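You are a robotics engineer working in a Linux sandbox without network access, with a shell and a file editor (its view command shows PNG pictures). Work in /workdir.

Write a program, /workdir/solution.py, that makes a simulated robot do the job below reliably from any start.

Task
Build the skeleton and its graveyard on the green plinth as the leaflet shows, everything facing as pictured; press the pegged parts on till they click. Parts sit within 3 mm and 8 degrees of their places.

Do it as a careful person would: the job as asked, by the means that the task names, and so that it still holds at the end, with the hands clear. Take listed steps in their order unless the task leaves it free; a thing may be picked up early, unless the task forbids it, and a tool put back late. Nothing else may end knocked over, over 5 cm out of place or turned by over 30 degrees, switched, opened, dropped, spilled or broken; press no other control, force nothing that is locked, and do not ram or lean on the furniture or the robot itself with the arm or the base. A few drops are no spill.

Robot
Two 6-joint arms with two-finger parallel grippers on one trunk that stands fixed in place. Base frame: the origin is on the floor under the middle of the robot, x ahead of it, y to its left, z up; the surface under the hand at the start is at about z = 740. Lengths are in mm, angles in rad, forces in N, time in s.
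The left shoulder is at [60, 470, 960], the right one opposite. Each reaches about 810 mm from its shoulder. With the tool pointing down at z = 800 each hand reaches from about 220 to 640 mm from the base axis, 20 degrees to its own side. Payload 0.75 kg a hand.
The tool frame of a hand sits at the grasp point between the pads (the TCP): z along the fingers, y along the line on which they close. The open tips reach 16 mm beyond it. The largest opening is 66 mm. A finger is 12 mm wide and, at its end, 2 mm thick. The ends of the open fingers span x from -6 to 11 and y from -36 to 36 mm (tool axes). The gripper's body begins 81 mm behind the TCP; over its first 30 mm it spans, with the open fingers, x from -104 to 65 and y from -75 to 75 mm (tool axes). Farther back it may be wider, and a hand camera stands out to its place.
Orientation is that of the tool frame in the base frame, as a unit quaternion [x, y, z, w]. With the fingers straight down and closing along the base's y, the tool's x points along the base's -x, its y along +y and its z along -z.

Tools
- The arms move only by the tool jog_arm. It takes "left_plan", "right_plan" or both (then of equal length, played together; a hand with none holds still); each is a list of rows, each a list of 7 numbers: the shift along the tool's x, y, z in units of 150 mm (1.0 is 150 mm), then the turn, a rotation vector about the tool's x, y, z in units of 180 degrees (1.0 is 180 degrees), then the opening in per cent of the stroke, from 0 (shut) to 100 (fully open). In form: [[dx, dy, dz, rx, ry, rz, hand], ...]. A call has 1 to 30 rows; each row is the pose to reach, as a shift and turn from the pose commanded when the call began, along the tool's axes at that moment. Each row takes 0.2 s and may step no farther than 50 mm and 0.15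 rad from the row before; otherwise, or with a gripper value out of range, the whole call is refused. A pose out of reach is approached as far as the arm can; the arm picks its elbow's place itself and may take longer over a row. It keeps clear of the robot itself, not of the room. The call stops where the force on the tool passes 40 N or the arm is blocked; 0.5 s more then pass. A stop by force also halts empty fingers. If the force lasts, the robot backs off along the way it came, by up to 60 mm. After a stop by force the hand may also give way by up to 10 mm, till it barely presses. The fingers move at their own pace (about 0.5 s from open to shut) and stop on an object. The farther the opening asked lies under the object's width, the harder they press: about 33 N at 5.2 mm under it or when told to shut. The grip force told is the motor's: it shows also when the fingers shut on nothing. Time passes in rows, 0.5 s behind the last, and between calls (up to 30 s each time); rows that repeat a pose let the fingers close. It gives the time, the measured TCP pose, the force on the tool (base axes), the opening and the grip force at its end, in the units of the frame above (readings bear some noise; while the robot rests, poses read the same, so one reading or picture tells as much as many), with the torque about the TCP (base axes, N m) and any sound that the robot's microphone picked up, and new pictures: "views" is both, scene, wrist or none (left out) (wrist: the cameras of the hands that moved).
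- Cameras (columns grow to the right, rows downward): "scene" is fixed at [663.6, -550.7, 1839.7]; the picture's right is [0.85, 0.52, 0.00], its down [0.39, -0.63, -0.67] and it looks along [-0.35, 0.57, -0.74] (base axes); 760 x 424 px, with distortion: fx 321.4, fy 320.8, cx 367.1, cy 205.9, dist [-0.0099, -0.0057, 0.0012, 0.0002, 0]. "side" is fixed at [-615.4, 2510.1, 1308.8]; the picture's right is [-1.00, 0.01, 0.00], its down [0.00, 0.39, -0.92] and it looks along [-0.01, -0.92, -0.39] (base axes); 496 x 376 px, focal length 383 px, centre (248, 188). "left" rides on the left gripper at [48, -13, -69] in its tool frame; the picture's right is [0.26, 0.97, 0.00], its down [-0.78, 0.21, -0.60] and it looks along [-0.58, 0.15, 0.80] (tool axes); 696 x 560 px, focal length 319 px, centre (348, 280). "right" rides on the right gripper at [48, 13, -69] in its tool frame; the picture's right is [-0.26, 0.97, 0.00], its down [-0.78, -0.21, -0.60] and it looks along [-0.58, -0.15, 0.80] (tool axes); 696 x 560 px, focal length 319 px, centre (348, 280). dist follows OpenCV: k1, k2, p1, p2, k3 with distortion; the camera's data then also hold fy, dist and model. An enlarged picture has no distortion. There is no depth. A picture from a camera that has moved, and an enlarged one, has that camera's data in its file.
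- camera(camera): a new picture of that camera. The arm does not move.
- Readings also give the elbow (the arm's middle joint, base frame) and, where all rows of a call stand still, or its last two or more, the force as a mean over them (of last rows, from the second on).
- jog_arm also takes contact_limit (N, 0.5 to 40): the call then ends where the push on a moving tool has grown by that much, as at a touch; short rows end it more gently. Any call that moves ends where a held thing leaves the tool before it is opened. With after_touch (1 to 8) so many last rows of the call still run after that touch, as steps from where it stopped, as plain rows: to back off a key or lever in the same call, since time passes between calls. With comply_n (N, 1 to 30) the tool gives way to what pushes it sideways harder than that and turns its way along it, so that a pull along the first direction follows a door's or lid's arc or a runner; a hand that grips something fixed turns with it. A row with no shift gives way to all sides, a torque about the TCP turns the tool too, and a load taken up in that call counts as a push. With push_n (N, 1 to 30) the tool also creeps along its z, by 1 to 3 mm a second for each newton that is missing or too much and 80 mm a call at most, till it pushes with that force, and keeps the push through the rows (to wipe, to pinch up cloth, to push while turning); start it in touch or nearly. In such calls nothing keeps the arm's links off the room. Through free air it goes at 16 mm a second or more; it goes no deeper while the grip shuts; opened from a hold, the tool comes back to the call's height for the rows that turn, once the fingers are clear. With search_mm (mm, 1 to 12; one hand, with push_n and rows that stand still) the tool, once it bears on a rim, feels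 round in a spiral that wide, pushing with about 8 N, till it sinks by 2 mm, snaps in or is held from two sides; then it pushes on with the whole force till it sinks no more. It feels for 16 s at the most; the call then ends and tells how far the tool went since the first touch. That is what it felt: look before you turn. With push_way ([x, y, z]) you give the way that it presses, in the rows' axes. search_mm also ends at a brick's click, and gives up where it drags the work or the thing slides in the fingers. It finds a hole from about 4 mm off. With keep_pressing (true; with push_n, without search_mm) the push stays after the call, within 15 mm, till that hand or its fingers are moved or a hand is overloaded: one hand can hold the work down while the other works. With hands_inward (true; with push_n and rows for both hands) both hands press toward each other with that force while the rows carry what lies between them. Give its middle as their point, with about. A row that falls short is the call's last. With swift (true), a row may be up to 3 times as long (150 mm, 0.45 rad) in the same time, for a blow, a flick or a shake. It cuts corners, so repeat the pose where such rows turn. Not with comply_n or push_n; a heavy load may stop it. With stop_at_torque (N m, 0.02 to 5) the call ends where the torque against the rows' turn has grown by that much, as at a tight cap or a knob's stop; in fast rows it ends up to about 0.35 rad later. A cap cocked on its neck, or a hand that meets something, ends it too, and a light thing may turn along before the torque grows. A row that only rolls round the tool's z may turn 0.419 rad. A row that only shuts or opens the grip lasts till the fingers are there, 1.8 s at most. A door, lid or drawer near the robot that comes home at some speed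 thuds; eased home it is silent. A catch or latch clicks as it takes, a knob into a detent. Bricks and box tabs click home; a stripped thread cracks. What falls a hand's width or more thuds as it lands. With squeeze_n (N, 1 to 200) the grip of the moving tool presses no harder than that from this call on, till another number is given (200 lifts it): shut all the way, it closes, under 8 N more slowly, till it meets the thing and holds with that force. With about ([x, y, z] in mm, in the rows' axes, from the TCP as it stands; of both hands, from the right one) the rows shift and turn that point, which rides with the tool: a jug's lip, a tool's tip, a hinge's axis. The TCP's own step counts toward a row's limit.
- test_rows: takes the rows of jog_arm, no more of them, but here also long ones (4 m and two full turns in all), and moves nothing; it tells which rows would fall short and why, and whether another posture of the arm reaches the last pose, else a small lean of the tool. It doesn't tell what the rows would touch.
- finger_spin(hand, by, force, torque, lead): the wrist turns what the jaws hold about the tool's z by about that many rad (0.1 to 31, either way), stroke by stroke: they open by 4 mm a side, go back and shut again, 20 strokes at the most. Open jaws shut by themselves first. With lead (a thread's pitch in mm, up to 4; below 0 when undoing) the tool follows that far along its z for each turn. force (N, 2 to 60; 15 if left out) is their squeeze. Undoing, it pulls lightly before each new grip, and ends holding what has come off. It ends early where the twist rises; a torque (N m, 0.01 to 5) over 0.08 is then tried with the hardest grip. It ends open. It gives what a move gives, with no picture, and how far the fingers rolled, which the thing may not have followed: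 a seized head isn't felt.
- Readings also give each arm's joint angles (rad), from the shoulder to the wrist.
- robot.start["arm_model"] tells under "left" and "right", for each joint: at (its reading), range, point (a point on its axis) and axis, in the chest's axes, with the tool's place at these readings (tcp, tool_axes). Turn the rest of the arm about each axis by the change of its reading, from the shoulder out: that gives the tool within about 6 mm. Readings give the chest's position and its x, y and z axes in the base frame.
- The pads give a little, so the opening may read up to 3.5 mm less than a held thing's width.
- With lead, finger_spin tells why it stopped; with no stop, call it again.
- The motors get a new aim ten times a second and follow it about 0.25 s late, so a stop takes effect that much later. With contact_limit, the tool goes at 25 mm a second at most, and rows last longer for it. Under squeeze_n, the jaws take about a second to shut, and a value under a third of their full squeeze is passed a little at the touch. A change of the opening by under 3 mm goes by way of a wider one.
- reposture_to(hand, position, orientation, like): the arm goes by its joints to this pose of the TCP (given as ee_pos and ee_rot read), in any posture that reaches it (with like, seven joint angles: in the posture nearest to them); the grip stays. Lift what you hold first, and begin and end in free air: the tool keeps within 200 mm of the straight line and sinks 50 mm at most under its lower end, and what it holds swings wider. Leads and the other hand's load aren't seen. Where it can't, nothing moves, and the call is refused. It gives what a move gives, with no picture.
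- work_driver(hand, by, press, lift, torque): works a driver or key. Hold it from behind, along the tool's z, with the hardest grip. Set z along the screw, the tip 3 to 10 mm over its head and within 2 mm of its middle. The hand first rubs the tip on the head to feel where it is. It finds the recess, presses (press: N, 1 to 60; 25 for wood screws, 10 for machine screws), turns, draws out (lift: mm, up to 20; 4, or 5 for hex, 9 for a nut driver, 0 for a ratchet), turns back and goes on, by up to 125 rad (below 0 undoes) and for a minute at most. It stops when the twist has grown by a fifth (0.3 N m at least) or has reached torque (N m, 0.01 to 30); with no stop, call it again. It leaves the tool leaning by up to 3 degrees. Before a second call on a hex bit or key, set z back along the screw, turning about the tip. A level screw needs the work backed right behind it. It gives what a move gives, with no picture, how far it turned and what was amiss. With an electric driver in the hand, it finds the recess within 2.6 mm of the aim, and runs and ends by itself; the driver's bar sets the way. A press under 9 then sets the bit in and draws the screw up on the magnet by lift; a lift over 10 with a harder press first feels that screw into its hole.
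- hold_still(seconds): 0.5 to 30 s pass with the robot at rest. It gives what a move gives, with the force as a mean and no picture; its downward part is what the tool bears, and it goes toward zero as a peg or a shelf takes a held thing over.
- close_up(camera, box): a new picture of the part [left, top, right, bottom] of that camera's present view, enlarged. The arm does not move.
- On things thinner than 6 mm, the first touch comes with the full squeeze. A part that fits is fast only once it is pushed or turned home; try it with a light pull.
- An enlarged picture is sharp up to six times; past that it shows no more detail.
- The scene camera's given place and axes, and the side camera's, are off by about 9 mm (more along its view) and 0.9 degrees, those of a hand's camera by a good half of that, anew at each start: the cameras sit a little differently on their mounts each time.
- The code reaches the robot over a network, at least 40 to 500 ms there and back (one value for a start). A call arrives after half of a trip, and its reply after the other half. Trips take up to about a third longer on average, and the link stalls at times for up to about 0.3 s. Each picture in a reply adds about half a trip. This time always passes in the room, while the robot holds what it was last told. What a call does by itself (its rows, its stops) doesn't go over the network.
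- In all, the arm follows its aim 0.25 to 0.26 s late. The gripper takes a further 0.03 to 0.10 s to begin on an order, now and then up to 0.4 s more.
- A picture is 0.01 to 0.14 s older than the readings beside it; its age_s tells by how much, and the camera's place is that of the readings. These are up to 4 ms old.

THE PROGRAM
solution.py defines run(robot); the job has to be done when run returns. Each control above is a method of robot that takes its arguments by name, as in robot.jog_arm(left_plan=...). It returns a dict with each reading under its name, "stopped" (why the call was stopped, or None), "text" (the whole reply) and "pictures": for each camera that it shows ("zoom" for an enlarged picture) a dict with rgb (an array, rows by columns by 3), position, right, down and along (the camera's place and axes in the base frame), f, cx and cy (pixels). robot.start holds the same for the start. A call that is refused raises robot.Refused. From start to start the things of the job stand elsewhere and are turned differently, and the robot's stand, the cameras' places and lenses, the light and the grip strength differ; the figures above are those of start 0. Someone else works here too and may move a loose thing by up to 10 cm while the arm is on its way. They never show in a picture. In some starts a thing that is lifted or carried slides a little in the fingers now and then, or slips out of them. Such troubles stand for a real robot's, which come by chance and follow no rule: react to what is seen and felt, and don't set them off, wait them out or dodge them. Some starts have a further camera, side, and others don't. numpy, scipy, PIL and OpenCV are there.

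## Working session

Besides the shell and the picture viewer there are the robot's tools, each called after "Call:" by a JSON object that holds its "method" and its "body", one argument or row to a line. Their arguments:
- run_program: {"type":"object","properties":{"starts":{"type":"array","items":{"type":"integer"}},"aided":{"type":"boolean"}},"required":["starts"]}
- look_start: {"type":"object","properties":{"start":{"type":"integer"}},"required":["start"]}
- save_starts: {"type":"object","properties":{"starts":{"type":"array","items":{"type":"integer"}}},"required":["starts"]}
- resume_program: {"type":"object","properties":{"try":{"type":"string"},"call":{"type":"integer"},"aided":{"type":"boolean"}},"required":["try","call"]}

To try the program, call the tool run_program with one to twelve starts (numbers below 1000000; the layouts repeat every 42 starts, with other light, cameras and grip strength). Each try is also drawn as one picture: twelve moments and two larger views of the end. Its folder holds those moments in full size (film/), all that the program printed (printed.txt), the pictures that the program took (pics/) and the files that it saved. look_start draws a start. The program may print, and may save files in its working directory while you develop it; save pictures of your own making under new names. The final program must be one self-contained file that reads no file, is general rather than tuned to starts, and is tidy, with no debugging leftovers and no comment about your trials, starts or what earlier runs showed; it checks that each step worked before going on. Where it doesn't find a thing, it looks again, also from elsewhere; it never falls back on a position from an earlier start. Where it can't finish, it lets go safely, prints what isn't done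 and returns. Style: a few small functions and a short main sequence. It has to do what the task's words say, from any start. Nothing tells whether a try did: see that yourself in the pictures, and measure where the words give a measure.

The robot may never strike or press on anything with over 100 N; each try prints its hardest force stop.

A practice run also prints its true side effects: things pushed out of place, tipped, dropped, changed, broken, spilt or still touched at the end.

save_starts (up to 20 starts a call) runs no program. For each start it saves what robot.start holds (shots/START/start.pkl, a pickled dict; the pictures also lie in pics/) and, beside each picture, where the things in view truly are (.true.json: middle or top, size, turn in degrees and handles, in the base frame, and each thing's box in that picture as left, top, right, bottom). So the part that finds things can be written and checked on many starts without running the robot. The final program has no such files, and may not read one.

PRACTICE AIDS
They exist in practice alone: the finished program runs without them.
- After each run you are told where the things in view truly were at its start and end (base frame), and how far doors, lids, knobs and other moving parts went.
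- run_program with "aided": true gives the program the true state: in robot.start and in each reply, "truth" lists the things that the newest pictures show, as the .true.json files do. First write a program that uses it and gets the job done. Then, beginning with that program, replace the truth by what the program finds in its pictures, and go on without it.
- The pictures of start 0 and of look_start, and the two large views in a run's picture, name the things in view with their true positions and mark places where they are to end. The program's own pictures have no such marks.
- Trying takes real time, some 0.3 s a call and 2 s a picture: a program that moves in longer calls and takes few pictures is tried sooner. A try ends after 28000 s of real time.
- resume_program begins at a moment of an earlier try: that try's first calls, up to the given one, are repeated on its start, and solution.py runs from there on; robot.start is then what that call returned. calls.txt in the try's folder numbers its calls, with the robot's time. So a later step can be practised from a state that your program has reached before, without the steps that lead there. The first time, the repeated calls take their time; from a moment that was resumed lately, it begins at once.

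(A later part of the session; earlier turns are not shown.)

```bash
cd /workdir; wc -l src/*.py; cat src/h_hands.py
```

```text
  264 src/a_geo.py
  106 src/b_models.py
  156 src/c_vision.py
  353 src/d_arm.py
  100 src/e_survey.py
  220 src/f_plan.py
  225 src/g_find.py
  412 src/h_hands.py
  117 src/i_main.py
   14 src/y_dev.py
 1967 total


# ---------------------------------------------------------------- taking and setting down

def locate(table, arm, thing):
    """Measures where a thing that rests on the table is, with all that it bears."""
    borne = table.borne_by(thing)
    view = close_look(arm, np.concatenate([part.corners for part in borne]), 60)
    if thing.name in TOPS:
        guesses = [thing.T @ pose(turn=Z * a) for a in rad([-5, 0, 5])]
        fit = search(view, joined(borne, thing.T), guesses, 25, STANDING, table.others(*borne), keep=6, blur=5)[0]
    else:
        fit = recognise(table, view, thing, thing.turned(thing.T), 25)
    log('  locate', thing.name, fit.score, fit.length / thing.shape.radius, twist(inv(thing.T) @ fit.T) * D)
    arm.robot.note('fit', name=thing.name, T=fit.T)  # DEV
    if fit.score < 0.45 or fit.length < 2 * thing.shape.radius:
        raise Lost(thing)
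    thing.put(rested(table, view, thing, fit.T))


def locate_held(arm, part):
    """Measures where the part that the other hand holds is."""
    giver, view = arm.other, close_look(arm, part.corners, 40)
    swung = [giver.tool @ pose(PAD, Y * angle) @ pose(-PAD) @ part.place for angle in rad(np.arange(-24, 25, 8))]
    fit = search(view, part.shape, swung, 15, TUMBLED, [hand(giver.tool, giver.width + 3)], view.camera[:3, :2].T, keep=10, blur=5)[0]
    log('  locate held', part.name, fit.score, fit.length / part.shape.radius, twist(inv(part.T) @ fit.T) * D)
    arm.robot.note('fit', name=part.name, T=fit.T)  # DEV
    if fit.score < 0.35:
        raise Lost(part)
    part.put(inv(giver.tool) @ fit.T, giver)


def sighted(table, arm, part, T):
    """The part's pose as the hand's camera sees it, near T."""
    things = [*table.others(part), hand(arm.other.tool, arm.other.width + 3)]
    things = [Thing(other.shape, T @ inv(part.T) @ other.T) for other in things]
    view = close_look(arm, apply(T, part.shape.corners), 18)
    fit = search(view, part.shape, [T], 4, STANDING if upright(T) else (4, 4, 4, 0.03, 0.03, 0.03), things, keep=3, blur=5)[0]
    log('  sighted', part.name, fit.score, twist(inv(T) @ fit.T) * D)
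    arm.robot.note('fit', name=part.name, T=fit.T)  # DEV
    if fit.score < 0.33:
        raise Lost(part)
    return lowered(view, fit.T, (apply(fit.T, part.shape.middle) - part.middle)[2])


def pinched(H, grasp):
    """The part's pose H in the hand, once the pads have centred and squared it."""
    off = twist(pose(-PAD) @ H @ grasp.T @ pose(PAD)) * [1, 0, 1, 0, 1, 0]
    return nudged(pose(PAD), off) @ pose(-PAD) @ inv(grasp.T)


def take(table, part, arm, grasp, goal=None):
    """Grips the part and lifts it a little, or takes it over from the other hand; the goal is a seat that the grasp suits."""
    arm.opening, arm.grasp, arm.goal, planned = grasp.opening, grasp, goal, part.T @ grasp.T
    offered = part.base is arm.other
    arm.travel(planned @ pose(-Z * ((110 if part.name == 'plinth' else 65) + 15 * (table.setbacks % 3))))
    if offered:
        locate_held(arm, part)
    else:
        locate(table, arm, part.stack[-1])
    moved = twist(inv(planned) @ part.T @ grasp.T)
    if norm(moved[:3]) > 18 or norm(moved[3:]) > rad(12):
        raise Trouble(f'the {part.name} stands otherwise than was thought')
    T = sighted(table, arm, part, part.T)
    arm.move(T @ grasp.T @ pose(-Z * 24), 2)
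    T = sighted(table, arm, part, T)
    low = not (offered or upright(T))
    arm.move(raised(T, -1.5 * low) @ grasp.T, 1, pace=10, free=not low)
    H = pinched(inv(arm.tool) @ T, grasp)
    arm.grip(0)
    log('  width', arm.width, grasp.width, twist(H @ grasp.T)[:3])
    if abs(arm.width - grasp.width + 1.5) > 3.5:
        raise Lost(part)
    arm.held, arm.origin = part, T
    part.put(H, arm)
    if offered:
        let_go(arm.other)
    else:
        arm.move(raised(arm.tool, 8 if part.name == 'plinth' else 18), pace=4, free=False)


def let_go(arm):
    arm.held = None
    arm.grip(min(OPEN, arm.grasp.width + 8))
    arm.move(arm.tool @ pose(-Z * 45), pace=10, free=False)


def low_way(table, arm, goal):
    """Joint readings that carry the held part over the goal, as low as the things on the way allow."""
    part, start = arm.held, level(arm.held.T)
    turn, shift = twist(inv(start) @ goal)[5], goal[:3, 3] - start[:3, 3]
    for height, angle, lag in product((8, 35, 60, 85), (turn, turn - 2 * np.pi * np.sign(turn)), (1, 0.5, 2)):
        shares = eased(max(norm(shift) / 10, abs(angle) / 0.07, 1))
        poses = [pose(shift * s + Z * height) @ start @ pose(turn=Z * angle * s ** lag) @ inv(part.place) for s in [0, *shares]]
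        path = arm.line(arm.tool, poses[0], 8) + [arm.aim(T) for T in poses]
        if (min(slack(arm.side, T) for T in poses) > 0.04 and abs(np.diff(path, axis=0)).max() < 0.5
                and gap(np.concatenate([apply(T, arm.points) for T in poses]), table.others(part)) > 10 and arm.allows(path)):
            log('  low way', height, angle, lag)
            return path


def set_down(table, arm, goal):
    """Puts the held part down on the table at the goal."""
    part = arm.held
    path = low_way(table, arm, goal) if part.name == 'plinth' else None
    if path:
        arm.follow(path, free=False)
    else:
        arm.travel(raised(goal, 14) @ inv(part.place))
    arm.move(raised(goal, 7) @ inv(part.place), 1.5, pace=8)
    arm.move(raised(goal, -2.5) @ inv(part.place), pace=2, free=False)
    log('  set down', twist(inv(goal) @ part.T) * D)
    part.put(goal)
    let_go(arm)


def free_goals(table, part, reserved=()):
    """Goals on the mat, off the part's place: upright and best facing forward if it can stand, and as it lies if it has fallen."""
    forward_facing = [T[:3, 0] for T in part.alike(flat(0, 0, 0, FORWARD))]
    goals = [(T, cost + 1 - max(forward_facing @ T[:3, 0])) for T, cost in table.spots(part, np.eye(4), reserved) if part.name in PEGGED]
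    goals += [(T, cost + 5) for T, cost in table.spots(part, part.T, reserved) if not upright(T)]
    return [(T, cost) for T, cost in goals if apart(part.T, T, 50) > 30]


def ferry(table, part, goals):
    """Takes a part to one of the goals on the table; tells whether a hand could."""
    plan = table.plan(part, table_grasps(part), goals) if goals else None
    if plan:
        arm, grasp, goal = plan
        take(table, part, arm, grasp)
        set_down(table, arm, goal)
    return bool(plan)


def make_room(table, part):
    """Takes one of the loose parts away from round a part that no hand can get at."""
    zone = Thing(Shape([drum(170, 170, 0, 80)], step=50), level(part.T))
    loose = [thing for thing in table.others(part) if thing.name in PEGGED and not thing.base and gap(thing.middle[None], [zone]) < 0]
    loose.sort(key=lambda thing: norm(thing.middle - part.middle))
    if not any(ferry(table, thing, free_goals(table, thing, [zone])) for thing in loose):
        raise Trouble(f'no hand can get at the {part.name}')


def hand_over(table, part, seats):
    """Picks a fallen part up and passes it to the other hand, which stands it up or keeps it for its seat; tells whether it could."""
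    stands = part.name in PEGGED
    goals = [T for T, _ in table.spots(part, np.eye(4))[:8:2]] if stands else seats[:2]
    if part.base not in table.arms:
        plan = table.plan_handover(part, table.holds(part, table_grasps(part), [part.T]), goals)
        if not plan:
            return False
        take(table, part, plan[0].arm, plan[0].grasp)
    arm = part.base
    plan = table.plan_handover(part, [Hold(0, arm, arm.grasp._replace(T=inv(part.place)), part.T)], goals)
    if not plan:
        set_down(table, arm, table.free_goal(arm))
        return False
    _, taker, meeting = plan
    arm.travel(meeting @ inv(part.place))
    take(table, part, taker.arm, taker.grasp, None if stands else taker.T)
    taker.arm.origin = taker.T
    table.park(arm)
    if stands:
        set_down(table, taker.arm, taker.T)
    return True


# ---------------------------------------------------------------- fitting a part to its seat

def watching_pose(table, watcher, worker, seat, entry):
    """A pose from which the free arm's camera sees the seat well, from another side than the working hand's."""
    things, low, joint = table.others(worker.held), seat @ pose(Z * entry) @ inv(worker.held.place), apply(seat, Z * entry)
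    blocks, busy = [*things, DECK, hand(low, worker.width + 4)], worker.body(raised(low, -entry)) + worker.body(raised(low, 35))
    marks = apply(seat, np.r_[box(16, 16, 2, entry + 2), rim(16, 16, entry + 12)])
    own, ranked = unit(joint - (low @ worker.nominal)[:3, 3]), []
    for distance, slope, azimuth in product((210, 270, 340, 420), rad([45, 60, 72]), rad(np.arange(0, 360, 15))):
        way = slanted(azimuth, slope)
        eye = joint - way * distance
        if norm(eye - SHOULDER[watcher.side]) < 720 and way[1] * watcher.outward < 0.1 and gap(eye[None], [DECK], 40) > 39:
            hidden = np.any([t.shape.hides(apply(inv(t.T), marks), apply(inv(t.T), eye)) for t in blocks], axis=0)
            hidden = hidden.mean() + DECK.shape.hides(apply(inv(DECK.T), marks - Z * 45), apply(inv(DECK.T), eye)).mean() / 3
            tried = sum(way @ other > 0.93 for other in table.tried)
            ranked.append((distance / 200 + 4 * hidden + 3 * (own @ way) ** 2 - slope + 2 * tried, distance, way, azimuth))
    for cost, distance, way, azimuth in sorted(ranked, key=FIRST):
        poses = [tool_looking_at(watcher, joint, distance, way, azimuth + roll) for roll in rad(np.arange(0, 360, 30))]
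        for T in sorted(poses, key=lambda T: abs(joints(watcher.side, T)[[3, 5]]).sum()):
            points = apply(T, hand_points(OPEN))
            if (slack(watcher.side, T) > 0.12 and room(points - Z * 18, things) > 11 and gap(points, things) > 25
                    and room(points, [DECK, *table.neighbours, *table.leaflets]) > 11
                    and gap(watcher.limb(T), busy, 41) > 40 and watcher.way(T, 12)):
                log('  watch', cost, distance, way, joints(watcher.side, T))
                table.tried.append(way)
                return T
    raise Trouble('no hand can watch the seat')


class Fitting:
    """A held part near its seat, as the cameras of both hands see it."""

    def __init__(self, table, arm, base, seat):
        self.table, self.arm, self.watcher, self.part = table, arm, arm.other, arm.held
        self.base, self.seat, self.entry = base, seat, ENTRY[arm.held.name]
        self.built = table.borne_by(base.stack[-1])
        self.bases, self.model, self.inside = {arm: base.T}, joined(self.built, base.T), False

    @property
    def offset(self):
        """The part's pose in the frame of its seat."""
        return inv(self.bases[self.arm] @ self.seat) @ self.part.T

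    @property
    def point(self):
        return self.part.T[:3, 3]

    @property
    def height(self):
        return self.offset[2, 3]

    def within(self, height, aside):
        """Whether the part has clicked, or is so near to its seat."""
        return self.arm.clicked or (-2.5 < self.height < height and norm(self.offset[:2, 3]) < aside)

    def tool_at(self, height):
        return self.bases[self.arm] @ self.seat @ pose(Z * height) @ inv(self.part.place)

    def miss(self, height):
        """The shift, in the base's axes, that brings the part to that height over its seat."""
        return apply(self.bases[self.arm] @ self.seat, Z * height) - self.point

    def hover(self, height):
        if norm(twist(self.offset)[3:]) > rad(1.5) or norm(self.miss(height)) > 7:
            self.arm.move(self.tool_at(height + 1), pace=3)
        for _ in range(4):
            if not -1 < self.height - height < 1.5:
                self.arm.nudge(self.point, self.miss(height), [0, 1, 4])

    def aim(self):
        """Moves sideways till the shoulder alone would lower the part into the mouth of its seat."""
        for k in range(7):
            miss, fall = self.miss(self.entry - 0.5), self.arm.levers(self.point)[:, 1]
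            miss -= fall * miss[2] / fall[2]
            if norm(miss) < 0.5 + 0.08 * k:
                break
            self.arm.nudge(self.point, 0.85 * miss, [0, 4])
        log('    aimed', k, self.offset[:3, 3], norm(miss))

    def dip(self):
        """Lowers the part by the shoulder, with a few newtons at most."""
        arm, lever = self.arm, -self.arm.levers(self.point)[2, 1]
        for force in (0, 4, 6, 8):
            command, lead = arm.command.copy(), max(force * lever / STIFFNESS[1], (self.height - self.entry + 2.5) / lever)
            command[1] = arm.q[1] + arm.bias[1] + arm.band[1] + lead
            arm.ramp(command)
            log('    dip', force, self.offset[:3, 3])
            if self.height < self.entry - 2.2 or arm.clicked:
                break

    def peck(self):
        """One try at the mouth of the seat."""
        self.hover(self.entry + 2.5)
        self.aim()
        self.measure()
        self.aim()
        self.dip()
        self.inside = self.within(self.entry - 2.2, 3)
        self.measure()

    def press(self):
        """Pushes the part home, a pegged one till it clicks."""
        arm, pegged = self.arm, self.part.name in PEGGED
        if not arm.clicked:
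            arm.nudge(self.point, self.miss(0), [0, 1, 4], free=False)
        for force in (2, 4, 6, 8, 11, 14, 17):
            if arm.clicked or (not pegged and force > 2 and self.height < 0.6) or self.height < -3 or norm(self.offset[:2, 3]) > 4:
                break
            arm.push(self.point, -Z * force)
            log('    press', force, twist(self.offset) * D, arm.force, arm.width)
        arm.push(self.point, 0 * Z)

    def work_in(self):
        """Pecks and presses till the part is home; tells whether it is."""
        for _ in range(5):
            if self.inside:
                self.press()
                self.measure()
                if self.within(1.5, 2):
                    return True
            self.peck()

    def blocks(self, eye, tool):
        """What may hide the work from that hand's camera, apart from the work itself."""
        shift = self.bases[eye] @ inv(self.base.T)
        things = [Thing(thing.shape, shift @ thing.T) for thing in self.table.others(self.part, *self.built)]
        return things + [DECK, hand(tool, self.arm.width + 3)] * (eye is self.watcher)

    def lock_on(self, eye, radius):
        """Finds the whole work roughly in a wide picture; tells whether it did."""
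        guess = self.bases.setdefault(eye, self.bases[self.arm])
        view = close_look(eye, apply(guess, self.model.corners), 10 + radius)
        fit = search(view, self.model, [guess @ pose(turn=Z * a) for a in rad([-3, 0, 3])], radius, (6, 6, 6, 0.02, 0.02, 0.05),
                     self.blocks(eye, self.arm.tool) + [self.part], axes=view.camera[:3, :2].T, keep=6, blur=5)[0]
        log('  lock', eye.side, fit.score, fit.length, twist(inv(guess) @ fit.T) * D)
        eye.robot.note('fit', name=self.base.name, T=fit.T)  # DEV
        found = fit.score > 0.35 and fit.length > 150
        if found:
            self.bases[eye] = fit.T
        return found

    def measure(self, radius=3):
        """Finds the seat and the held part in the pictures of both hands."""
        arm, part, base = self.arm, self.part, self.base
        loose = np.array([radius / 2] * 3 + [0.015, 0.015, 0.03])
        state = Filter(np.r_[loose, 2, 0.8, 2, 0.02, 0.06, 0.02, loose])

        def poses(x):
            own, far = nudged(self.bases[arm], x), nudged(self.bases[self.watcher], x[12:])
            held = arm.tool @ nudged(pose(PAD), x[6:]) @ pose(-PAD) @ part.place
            return own, held, far, far @ inv(own) @ held

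        def find(view, j, shape, radius, things, floor):
            guess = poses(state.x)[j]
            fit = search(view, shape, [guess], radius, (3, 3, 3, 0.02, 0.02, 0.04), things, axes=view.camera[:3, :2].T, keep=3, blur=5)[0]
            if j == 3 and fit.score < 0.5:
                swung = [poses(state.x + angle * np.eye(18)[10])[j] for angle in rad(np.arange(-30, 31, 6))]
                other = search(view, shape, swung, 12, (3, 3, 3, 0.05, 0.05, 0.05), things, axes=view.camera[:3, :2].T, keep=8, blur=5)[0]
                log('    swung', fit.score, other.score, twist(inv(guess) @ other.T) * D)
                if other.score > max(0.42, fit.score + 0.08):
                    fit, state.P[6:12, 6:12] = other, np.diag([8, 0.8, 8, 0.02, 0.3, 0.02]) ** 2
            good = fit.score > 0.33 and fit.length > 25
            good = good and state.update(lambda x: twist(inv(fit.T) @ poses(x)[j]), fit.noise(view, [floor] * 3 + [0.008] * 3))
            scores.append(f'{fit.score:.2f}' + ('' if good else '!'))  # DEV
            if shape is not self.model: arm.robot.note('fit', j=j, name=part.name if j % 2 else base.name, T=fit.T, guess=guess, back=int(j < 2 and 2 in views))  # DEV
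            return good

        def around(j, shape, k):
            """All that may hide a thing from the camera that poses j and j + 1 are for."""
            now = poses(state.x)
            built = [Thing(thing.shape, now[j] @ inv(base.T) @ thing.T) for thing in self.built if k and thing.shape is not shape]
            return blocks[j] + built + [Thing(part.shape, now[j + 1])] * (shape is not part.shape)

        views, blocks, found = {}, {}, {}
        scores = []  # DEV
        for j, eye in ((0, arm), (2, self.watcher)):
            T, held = poses(state.x)[j:j + 2]
            near = apply(T @ self.seat, box(70, 70, -25, 0))
            views[j], blocks[j] = close_look(eye, np.r_[apply(held, part.shape.corners), near], 6), self.blocks(eye, held @ inv(part.place))
            found[j] = find(views[j], j, self.model, radius, around(j, self.model, 0), 1)
            found[j] |= find(views[j], j, base.shape, 1.5, around(j, base.shape, 1), 0.2)
        for j, reach in ((2, radius + 2), (0, 2)):
            found[j + 1] = find(views[j], j + 1, part.shape, reach, around(j, part.shape, 1), 0.2)
        self.bases[arm], held, self.bases[self.watcher], _ = poses(state.x)
        part.put(inv(arm.tool) @ held, arm)
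        log('  measure', twist(self.offset) * D, 'dH', state.x[6:12] * D, 'dB', state.x[:3], state.x[12:15], *scores)
        if not (found[2] and found[3] and (found[0] or found[1])):
            raise Trouble(f'the {part.name} and its seat cannot be made out')
        self.inside = self.within(self.entry - 1.4, 1.6)

    def insert(self):
        """Brings the part over its seat and works it in, watched from one side after the other; tells whether it is in."""
        arm, watcher = self.arm, self.watcher
        arm.travel(self.tool_at(self.entry + 35 + 15 * (self.table.setbacks % 3)))
        if not self.lock_on(arm, 25):
            raise Lost(self.base.stack[-1])
        arm.move(self.tool_at(self.entry + 18), 2, pace=10)
        arm.clicked, watcher.opening = False, OPEN
        for _ in range(3):
            try:
                watcher.travel(watching_pose(self.table, watcher, arm, self.base.T @ self.seat, self.entry))
                if self.lock_on(watcher, 25):
                    self.measure(6)
                    if self.work_in():
                        return True
            except Trouble as trouble:
                log('  TROUBLE in insert:', trouble)
                if arm.emptied or (arm.unsure or watcher.unsure) and not self.inside:
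                    raise
                if arm.clicked or arm.unsure or watcher.unsure:
                    return True
        if self.inside:
            arm.move(self.tool_at(2), pace=2, free=False)
            self.press()
        return self.inside

    def check(self, eye):
        """Whether that hand's camera finds the part, let go of, in its seat."""
        self.lock_on(eye, 6)
        T = self.bases[eye] @ self.seat
        view = close_look(eye, np.r_[apply(T, self.part.shape.corners), apply(T, box(70, 70, -25, 0))], 6)
        things = [Thing(thing.shape, self.bases[eye] @ inv(self.base.T) @ thing.T) for thing in self.built]
        hidden = self.blocks(eye, self.arm.tool)
        base = refine(view, self.base.shape, self.bases[eye], STANDING, hidden + [Thing(self.part.shape, T)])
        fit = search(view, self.part.shape, [base.T @ self.seat], 3, (3, 3, 3, 0.02, 0.02, 0.04), hidden + things, view.camera[:3, :2].T, 3, 5)[0]
        off = twist(inv(base.T @ self.seat) @ fit.T)
        across = norm(np.cross(off[:3], unit(apply(inv(T), view.camera[:3, 3]))))
        log('  check', eye.side, base.score, fit.score, fit.length, across, off * D)
        self.arm.robot.note('placed', name=self.part.name, T=fit.T)  # DEV
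        return fit.score > 0.33 and across < 2.5 and norm(off[3:5]) < rad(6)


def fit_in(table, arm, base, seat):
    """Puts the held part into its seat on the base."""
    part, plinth = arm.held, base.stack[-1]
    seats = [inv(base.T) @ T for T in part.alike(base.T @ seat)]
    fitting = Fitting(table, arm, base, min(seats, key=lambda T: norm(twist(inv(arm.goal) @ base.T @ T)[3:])))
    part.seats.append((seat, base))
    if not fitting.insert():
        raise Trouble(f'the {part.name} would not go in')
    part.put(seat, base)
    plinth.put(level(fitting.bases[arm] @ inv(base.T) @ plinth.T))
    let_go(arm)
    if not (fitting.check(arm.other) or fitting.check(arm)):
        raise Lost(part)
```

```bash
cd /workdir; cat src/i_main.py src/f_plan.py
```

```text
# ---------------------------------------------------------------- the job

def clear_hands(table):
    """Notes what has slipped out of the fingers, opens those that hold nothing, and takes the hands aside."""
    for arm in table.arms:
        if arm.emptied:
            table.lost.append(arm.held)
            arm.held.put(level(arm.held.T))
            arm.held = None
    for arm in table.arms:
        if not arm.held and not arm.opening:
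            let_go(arm)
    table.park(*table.arms)


def put_down_loads(table):
    for arm in table.arms:
        if arm.held:
            set_down(table, arm, table.free_goal(arm))


def recover(table):
    """Gets the hands clear after a trouble, and looks for what was lost."""
    clear_hands(table)
    while table.lost:
        thing = table.lost[0]
        if thing.base in table.arms:
            put_down_loads(table)
        if thing.name in TOPS:
            find_large(table, thing, (view for _, view in tour(table, thing.T[:2, 3], 0.8 * (table.setbacks % 3 - 1))))
        else:
            find_again(table, thing)
        table.lost = [other for other in table.lost if other is not thing]


def insist(table, step, *details):
    """Repeats a step till it tells that it is done."""
    trouble, table.tried, table.setbacks = None, [], 0
    for _ in range(16):
        try:
            if trouble:
                recover(table)
            trouble = None
            if step(table, *details):
                return
        except (Trouble, table.arms[0].robot.Refused) as error:
            log('TROUBLE', repr(error))
            trouble, table.setbacks = error, table.setbacks + 1
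            table.lost += error.args if isinstance(error, Lost) else []
    raise trouble or Trouble('the tries ran out')


def bring_plinth(table):
    """Sets the plinth where both hands reach and see it well, after clearing that place."""
    put_down_loads(table)
    plinth, = table.named('plinth')
    holders = [thing for thing in table.things if thing.name in PACKED]
    stations = [flat(max(310, table.mat[0, 0] + 65) + dx, dy, TABLE, FORWARD) for dx in (0, -20) for dy in (0, 20, -20, 40, -40)]
    station = Thing(PLINTH, max(stations, key=lambda T: gap(apply(T, PLINTH.some), holders, 20)))
    off = twist(inv(station.T) @ plinth.T)
    blockers = [thing for thing in table.things if thing.name in PEGGED and gap(thing.corners, [station]) < 15]
    if norm(off[:2]) < 20 and abs(off[5]) < rad(8):
        return True
    if blockers:
        if not any(ferry(table, thing, free_goals(table, thing, [station])) for thing in blockers):
            make_room(table, blockers[0])
    elif not ferry(table, plinth, [(station.T, 0)]):
        make_room(table, plinth)


def fetch(table, part, seats):
    """Gets the part into a hand that can take it to one of the seats, or at least to a handier place."""
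    if not upright(part.base.origin if part.base in table.arms else part.T):
        if hand_over(table, part, seats):
            return
    else:
        put_down_loads(table)
        limit = 5 if part.name in PEGGED and part not in table.ferried else np.inf
        plan = table.plan(part, seat_grasps(part), [(T, 0) for T in seats], limit)
        if plan:
            return take(table, part, *plan)
    if table.ferried.count(part) % 3 == 2 or not ferry(table, part, free_goals(table, part)):
        make_room(table, part)
    table.ferried.append(part)


def add_part(table, part, base, seat):
    """Takes the next step toward the part's seat on the base; tells whether it is there."""
    if part.base in table.arms and part.base.goal is not None:
        fit_in(table, part.base, base, seat)
    elif part.base is not base:
        fetch(table, part, part.alike(base.T @ seat))
    return part.base is base


def build(table, todo):
    insist(table, survey)
    insist(table, bring_plinth)
    while todo:
        name, base, seat = todo[0]
        checkpoint(table, name, todo)  # DEV
        part = next(part for part in table.named(name) if part.stack[-1].name != 'plinth')
        insist(table, add_part, part, table.named(base)[0], seat)
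        todo.pop(0)


def run(robot):
    table, todo = Table(robot), list(STEPS)
    try:
        build(table, todo)
    except Exception as error:
        print(f'Stopped by {error!r}. Not built in:', ', '.join(name for name, _, _ in todo))
    for step in (clear_hands, put_down_loads, clear_hands):
        with suppress(Trouble, robot.Refused):
            step(table)


# ---------------------------------------------------------------- choosing arm, grasp and place

ACROSS, ALONG, ROUND = (0, 180), (90, 270), range(0, 360, 15)


def pinch(point, ways, width, cost=0, slope=0):
    """Poses of the pads round a point of a part, for each way to close (0: along y), with the width there and a cost."""
    return [(pose(point, Y * rad(slope)) @ pose(turn=Z * rad(way)) @ DOWN, width, cost) for way in ways]


GRIPS = dict(
    plinth=pinch((0, 19, 40), ACROSS, 46),
    fence=pinch((0, 0, 24), ACROSS, 6),
    cross=pinch((0, 0, 45), ACROSS, 8),
    gravestone=pinch((0, 0, 38), ACROSS, 8),
    candle=pinch((0, 0, 24), ROUND, 12),
    pumpkin=pinch((0, 0, 14), ROUND[::3], 33),
    raven=pinch((-1, 0, 17), ACROSS, 15),
    pelvis=pinch((0, 0, 13), ACROSS, 18) + pinch((0, 0, 17), ALONG, 52, 2),
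    leg=pinch((1, 0, 10.3), ACROSS, 8),
    arm=pinch((1, 0, 10.3), ACROSS, 8),
    backbone=pinch((0, 0, 22), ROUND, 20),
    ribcage=pinch((0, 0, 29), ACROSS, 33) + pinch((0, 0, 52), ACROSS + ALONG, 8, 4),
    skull=pinch((0, 0, 39), ALONG, 39) + pinch((0, 0, 39), ACROSS, 49, 1),
    hat=pinch((0, 0, 18), ROUND, 26))
SPARE_GRIPS = dict(  # for parts that have fallen over or stand in a tight place
    fence=pinch((0, 0, 2.5), ALONG, 48, 3) + pinch((0, 0, -5.5), ALONG, 23.4, 2) + pinch((0, 0, 2.5), ACROSS, 6, 2),
    cross=pinch((0, 0, 19), ALONG, 10.7, 2) + pinch((0, 0, 19), ACROSS, 8, 2),
    gravestone=pinch((0, 0, 12), ALONG, 38, 2) + pinch((0, 0, 12), ACROSS, 8, 2),
    candle=pinch((0, 0, 0), ROUND, 12, 2),
    pumpkin=pinch((0, 0, 10), ROUND[1::3], 33, 3) + pinch((0, 0, 10), ROUND[2::3], 33, 3),
    raven=pinch((-6.9, 0, 28.9), (0, 25, 50, 130, 155, 180, 205, 230, 310, 335), 11, 4) + pinch((0, 0, 3), ROUND, 16, 3),
    pelvis=pinch((0, 0, 7), ACROSS, 18, 2) + [grip for x in (18.4, -18.4) for grip in
                                              pinch((x, 0, 21), ACROSS, 9.5, 4) + pinch((x, 0, 25), (50, 130, 230, 310), 12.5, 6)],
    leg=pinch((38.6, 0, -15), ACROSS + ALONG, 7.3, 2, -7) + pinch((21, 0, 7.6), ACROSS + ALONG, 8, 2, 84),
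    arm=pinch((15, 0, -16), ACROSS + ALONG, 7, 2, -6) + pinch((31, 0, -25), ACROSS + ALONG, 6.3, 2, 72),
    backbone=pinch((0, 0, 3.6), ROUND, 20, 2),
    ribcage=pinch((0, 0, 20), ALONG, 45.6, 2) + pinch((0, 0, 5), ROUND, 19, 3),
    skull=pinch((0, 0, 40), (30, 150, 210, 330), 47, 3) + pinch((0, 0, 40), (60, 120, 240, 300), 42, 3),
    hat=pinch((0, 0, 1.2), ROUND, 37.6, 3))
TOPS = dict(plinth=(13, TOMB), tray=(12,), rack=(40,))  # the heights at which the large things can bear a fallen part
DECK = Thing(Shape([box(400, 1400, -100, 100)], step=500), flat(-32, 0, TABLE))
NEIGHBOURS = Shape([box(600, 600, 0, 85)], step=500)  # room kept for what stands beside the mat
LEAFLETS = Shape([np.r_[rim(500, width, -100, (195 + back, 0)), rim(225, width, 400, (332 + back, 0))]  # and for what leans behind it
                  for width, back in ((640, 8), (2000, 46))], step=500)

Grasp = namedtuple('Grasp', 'T width opening cost')  # T is the tool's pose in the part's frame
Hold = namedtuple('Hold', 'cost arm grasp T')  # an arm that can hold a part at the pose T


def tilted(grips, tilts):
    return [Grasp(P @ pose(turn=Y * tilt) @ pose(-PAD), width, min(OPEN, width + 13), cost)
            for P, width, cost in grips for tilt in rad(tilts)]


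def seat_grasps(part):
    """The grasps with which the part can be put in its seat."""
    return tilted(GRIPS[part.name], range(-45, 46, 5))


def table_grasps(part):
    """The grasps from whichever side of the part is up, no deeper than what it rests on lets the fingers go."""
    floor, found = part.corners[:, 2].min(), []
    for grip in GRIPS[part.name] + SPARE_GRIPS.get(part.name, []):
        shut = hand(np.eye(4), grip[1] + 3)
        for grasp in tilted([grip], range(0, 360, 5)):
            T = part.T @ grasp.T
            lift = max(0, floor + 1.5 - apply(T, finger_points(grasp.opening))[:, 2].min()) if T[2, 2] < -0.65 else np.inf
            if lift < 8:
                T = inv(part.T) @ pose(lift * (Z - T[2, 1] * T[:3, 1]) / (1 - T[2, 1] ** 2)) @ T
                if gap(apply(inv(T), part.shape.some), [shut], 2) > 0:
                    found.append(grasp._replace(T=T, cost=grasp.cost + lift / 2))
    return found


def strain(arm, T):
    """A cost that grows as the hand leans, and toward the limits of the arm's reach."""
    left = slack(arm.side, T) if T[2, 2] < -0.45 else 0
    return np.inf if left < 0.02 else 12 * max(0, 0.3 - left) + 80 * max(0, 0.08 - left) + 3.6 * np.arccos(min(1, -T[2, 2]))


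def approach(T, opening):
    """Points on the fingers as they come in to the tool pose T, and on the body of the hand there."""
    return np.concatenate([apply(T @ pose(-Z * back), finger_points(opening)) for back in (0, 20, 45)]), apply(T, BODY_POINTS)


def room(points, things):
    """How far the points stay from the things and the table."""
    return min(points[:, 2].min() - TABLE, gap(points, things, 12))


class Table:
    """The things on the table, and the two arms that work there."""

    def __init__(self, robot):
        self.calibration, self.views, self.mat, self.leaflets, self.neighbours = Calibration(), [], None, [], []
        self.arms, self.things = [Arm(robot, side, self) for side in SHOULDER], []
        self.lost, self.ferried, self.tried, self.setbacks = [], [], [], 0

    def lay_out(self, mat):
        low, high = self.mat = mat
        self.leaflets = [Thing(LEAFLETS, flat(high[0], (low[1] + high[1]) / 2, TABLE))]
        self.neighbours = [Thing(NEIGHBOURS, flat(low[0] + 300, y, TABLE)) for y in (low[1] - 355, high[1] + 360)]

    def named(self, name):
        return [thing for thing in self.things if thing.name == name]

    def others(self, *parts):
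        return [thing for thing in self.things if thing not in parts]

    def borne_by(self, part):
        """The part and all that sits on it."""
        return [thing for thing in self.things if part in thing.stack]

    def floor(self, points, part):
        """The height of what the part would lie on under each of the points."""
        heights = np.full(len(points), TABLE)
        for thing in self.others(part):
            for top in TOPS.get(thing.name, ()):
                under = points * [1, 1, 0] + Z * (TABLE + top - 3)
                heights[thing.shape.distance(apply(inv(thing.T), under)) < -2.5] = TABLE + top
        return heights

    def crowding(self, arm, T, opening, things):
        """A cost that grows as the hand, on its way to T, comes near to anything."""
        fingers, body = approach(T, opening)
        least = min(room(fingers, things), room(body, things) - 5,
                    gap(apply(forward(arm.side, arm.aim(T) + SAG), hand_points(opening)) + Z * 22, [DECK]) - 12)
        risk = (5 - gap(body, self.neighbours + self.leaflets, 5)) / 3 + (5 - gap(fingers, self.leaflets, 5)) / 6
        return np.inf if least < 1 else max(0, 7 - least) ** 2 / 8 + risk

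    def plan(self, part, grasps, goals, limit=np.inf):
        """The cheapest arm, grasp and goal for taking the part to one of the goals (pose, cost); None if there is none."""
        self.park(*self.arms)
        things, queue, numbers, refused = self.others(*self.borne_by(part)), [], count(), 0
        for arm, grasp in product(self.arms, grasps):
            heappush(queue, (grasp.cost + strain(arm, part.T @ grasp.T), next(numbers), 0, arm, grasp, None))
        while queue and queue[0][0] < limit and refused < 25:
            cost, _, stage, arm, grasp, goal = heappop(queue)
            if stage == 0:
                cost += self.crowding(arm, part.T @ grasp.T, grasp.opening, things)
                later = [(cost + more + strain(arm, T @ grasp.T), T) for T, more in goals if cost + more < limit]
            elif stage == 1:
                later = [(cost + self.crowding(arm, goal @ grasp.T, min(OPEN, grasp.width + 8), things), goal)]
            elif arm.way(part.T @ grasp.T, margin=5) and arm.way(goal @ grasp.T, margin=5):
                log('  plan', part.name, arm.side, 'cost', cost, 'lean', *[np.degrees(np.arccos(min(1, -(T @ grasp.T)[2, 2]))) for T in (part.T, goal)], 'w', grasp.width, 'from', part.T[:2, 3], 'goal', twist(goal) * D)
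                return arm, grasp, goal
            else:
                later, refused = [], refused + 1
            for cost, goal in later:
                heappush(queue, (cost, next(numbers), stage + 1, arm, grasp, goal))

    def holds(self, part, grasps, poses):
        """All ways to hold the part at one of the poses."""
        for arm, grasp, T in product(self.arms, grasps, poses):
            cost = grasp.cost + strain(arm, T @ grasp.T)
            cost += self.crowding(arm, T @ grasp.T, grasp.opening, self.others(part)) if cost < np.inf else 0
            if cost < np.inf:
                yield Hold(cost, arm, grasp, T)

    def meeting(self, part, giver, taker):
        """A pose of the part in the air at which both holds are easy, each hand on its own side; None if there is none."""
        a, b = giver.grasp.T[:3, 2], taker.grasp.T[:3, 2]
        side, up, level = unit(b - a) * giver.arm.outward, -unit(a + b), np.eye(4)
        level[:3, :3] = np.cross(side, up), side, up
        ranked, things = [], [*self.others(part), *self.leaflets, *self.neighbours, DECK]
        for x, y, z, yaw, pitch in product((350, 440), (0, 160, -160), (150, 210, 290), rad([0, 30, -30]), rad([0, -25, -50])):
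            T = flat(x, y, TABLE + z, yaw) @ pose(turn=Y * pitch) @ level @ pose(-part.shape.middle)
            tools = [(giver.arm, T @ giver.grasp.T), (taker.arm, T @ taker.grasp.T), (taker.arm, T @ taker.grasp.T @ pose(-Z * 65))]
            ranked.append((min(0.4, *[slack(arm.side, tool) for arm, tool in tools]) - z / 2000, T, tools))
        for merit, T, tools in sorted(ranked, key=FIRST, reverse=True)[:40]:
            points = np.concatenate([apply(tool, hand_points(OPEN)) for _, tool in tools])
            if merit > 0.02 and room(points - Z * 25, things) > 11 and gap(points, things) > 25:
                return T

    def plan_handover(self, part, givers, goals):
        """One of the givers' holds, one of the other hand that takes the part to a goal, and where the two meet; or None."""
        takers, pairs = list(self.holds(part, seat_grasps(part), goals)), []
        for giver in givers:
            facing = [(giver.grasp.T[:3, 2] @ taker.grasp.T[:3, 2], taker) for taker in takers if taker.arm is not giver.arm]
            pairs += sorted([(giver.cost + taker.cost + 8 * cosine, giver, taker) for cosine, taker in facing if -0.8 < cosine < -0.15],
                            key=FIRST)[:10]
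        for _, giver, taker in sorted(pairs, key=FIRST):
            fingers, body = approach(taker.grasp.T, taker.grasp.opening)
            giving = [hand(giver.grasp.T, giver.grasp.opening)]
            T = self.meeting(part, giver, taker) if gap(fingers, giving) > 4 and gap(body, giving) > 20 else None
            if T is not None and all(hold.arm.way(P @ hold.grasp.T, margin=5) for hold in (giver, taker) for P in (hold.T, T)):
                log('  handover', part.name, giver.arm.side, giver.cost, taker.cost, 'w', giver.grasp.width, 'angle', np.degrees(np.arccos(giver.grasp.T[:3, 2] @ taker.grasp.T[:3, 2])), 'at', apply(T, part.shape.middle))
                return giver, taker, T

    def spots(self, part, attitude, reserved=()):
        """Goals in that attitude on free places of the mat, with a cost for being cramped, hard to reach or far away."""
        (low, high), laid = self.mat, part.shape.laid(attitude, Z * TABLE)
        radius = norm(apply(laid, part.shape.corners)[:, :2], axis=1).max()
        places = np.mgrid[low[0] + radius:high[0] - radius:12, low[1] + radius:high[1] - radius:12].reshape(2, -1).T
        free = np.min([thing.shape.distance(apply(inv(thing.T), np.c_[places, np.full(len(places), TABLE + z)]))
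                       for thing in [*self.others(part), *reserved] for z in (8, 30)], axis=0) - radius
        reach = cdist(places, [shoulder[:2] for shoulder in SHOULDER.values()]).min(1)
        cost = ((40 - free).clip(0) + (reach - 560).clip(0) + (275 - places[:, 0]).clip(0)) / 8
        cost, goals = np.where(free < 10, np.inf, cost + norm(places - part.T[:2, 3], axis=1) / 150), []
        while len(goals) < 100 and cost.min() < np.inf:
            best = places[cost.argmin()]
            goals += [(flat(*best, 0, yaw) @ laid, cost.min()) for yaw in rad(np.arange(0, 360, 45))]
            cost[norm(places - best, axis=1) < 40] = np.inf
        return goals

    def free_goal(self, arm):
        """The best free place for what the arm holds, in the attitude in which it was picked up."""
        def cost(spot):
            T = spot[0] @ inv(arm.held.place)
            return spot[1] + strain(arm, T) + self.crowding(arm, T, arm.grasp.opening, self.others(arm.held))
        return min([(arm.origin, 5), *self.spots(arm.held, arm.origin)], key=cost)[0]

    def park(self, *arms):
        """Takes the hands aside, first one that has a free way."""
        away = [arm for arm in arms if norm(arm.tool[:3, 3] - arm.home[:3, 3]) > 50]
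        for arm in sorted(away, key=lambda arm: len(away) > 1 and not arm.way(arm.home)):
            arm.travel(arm.home)
```

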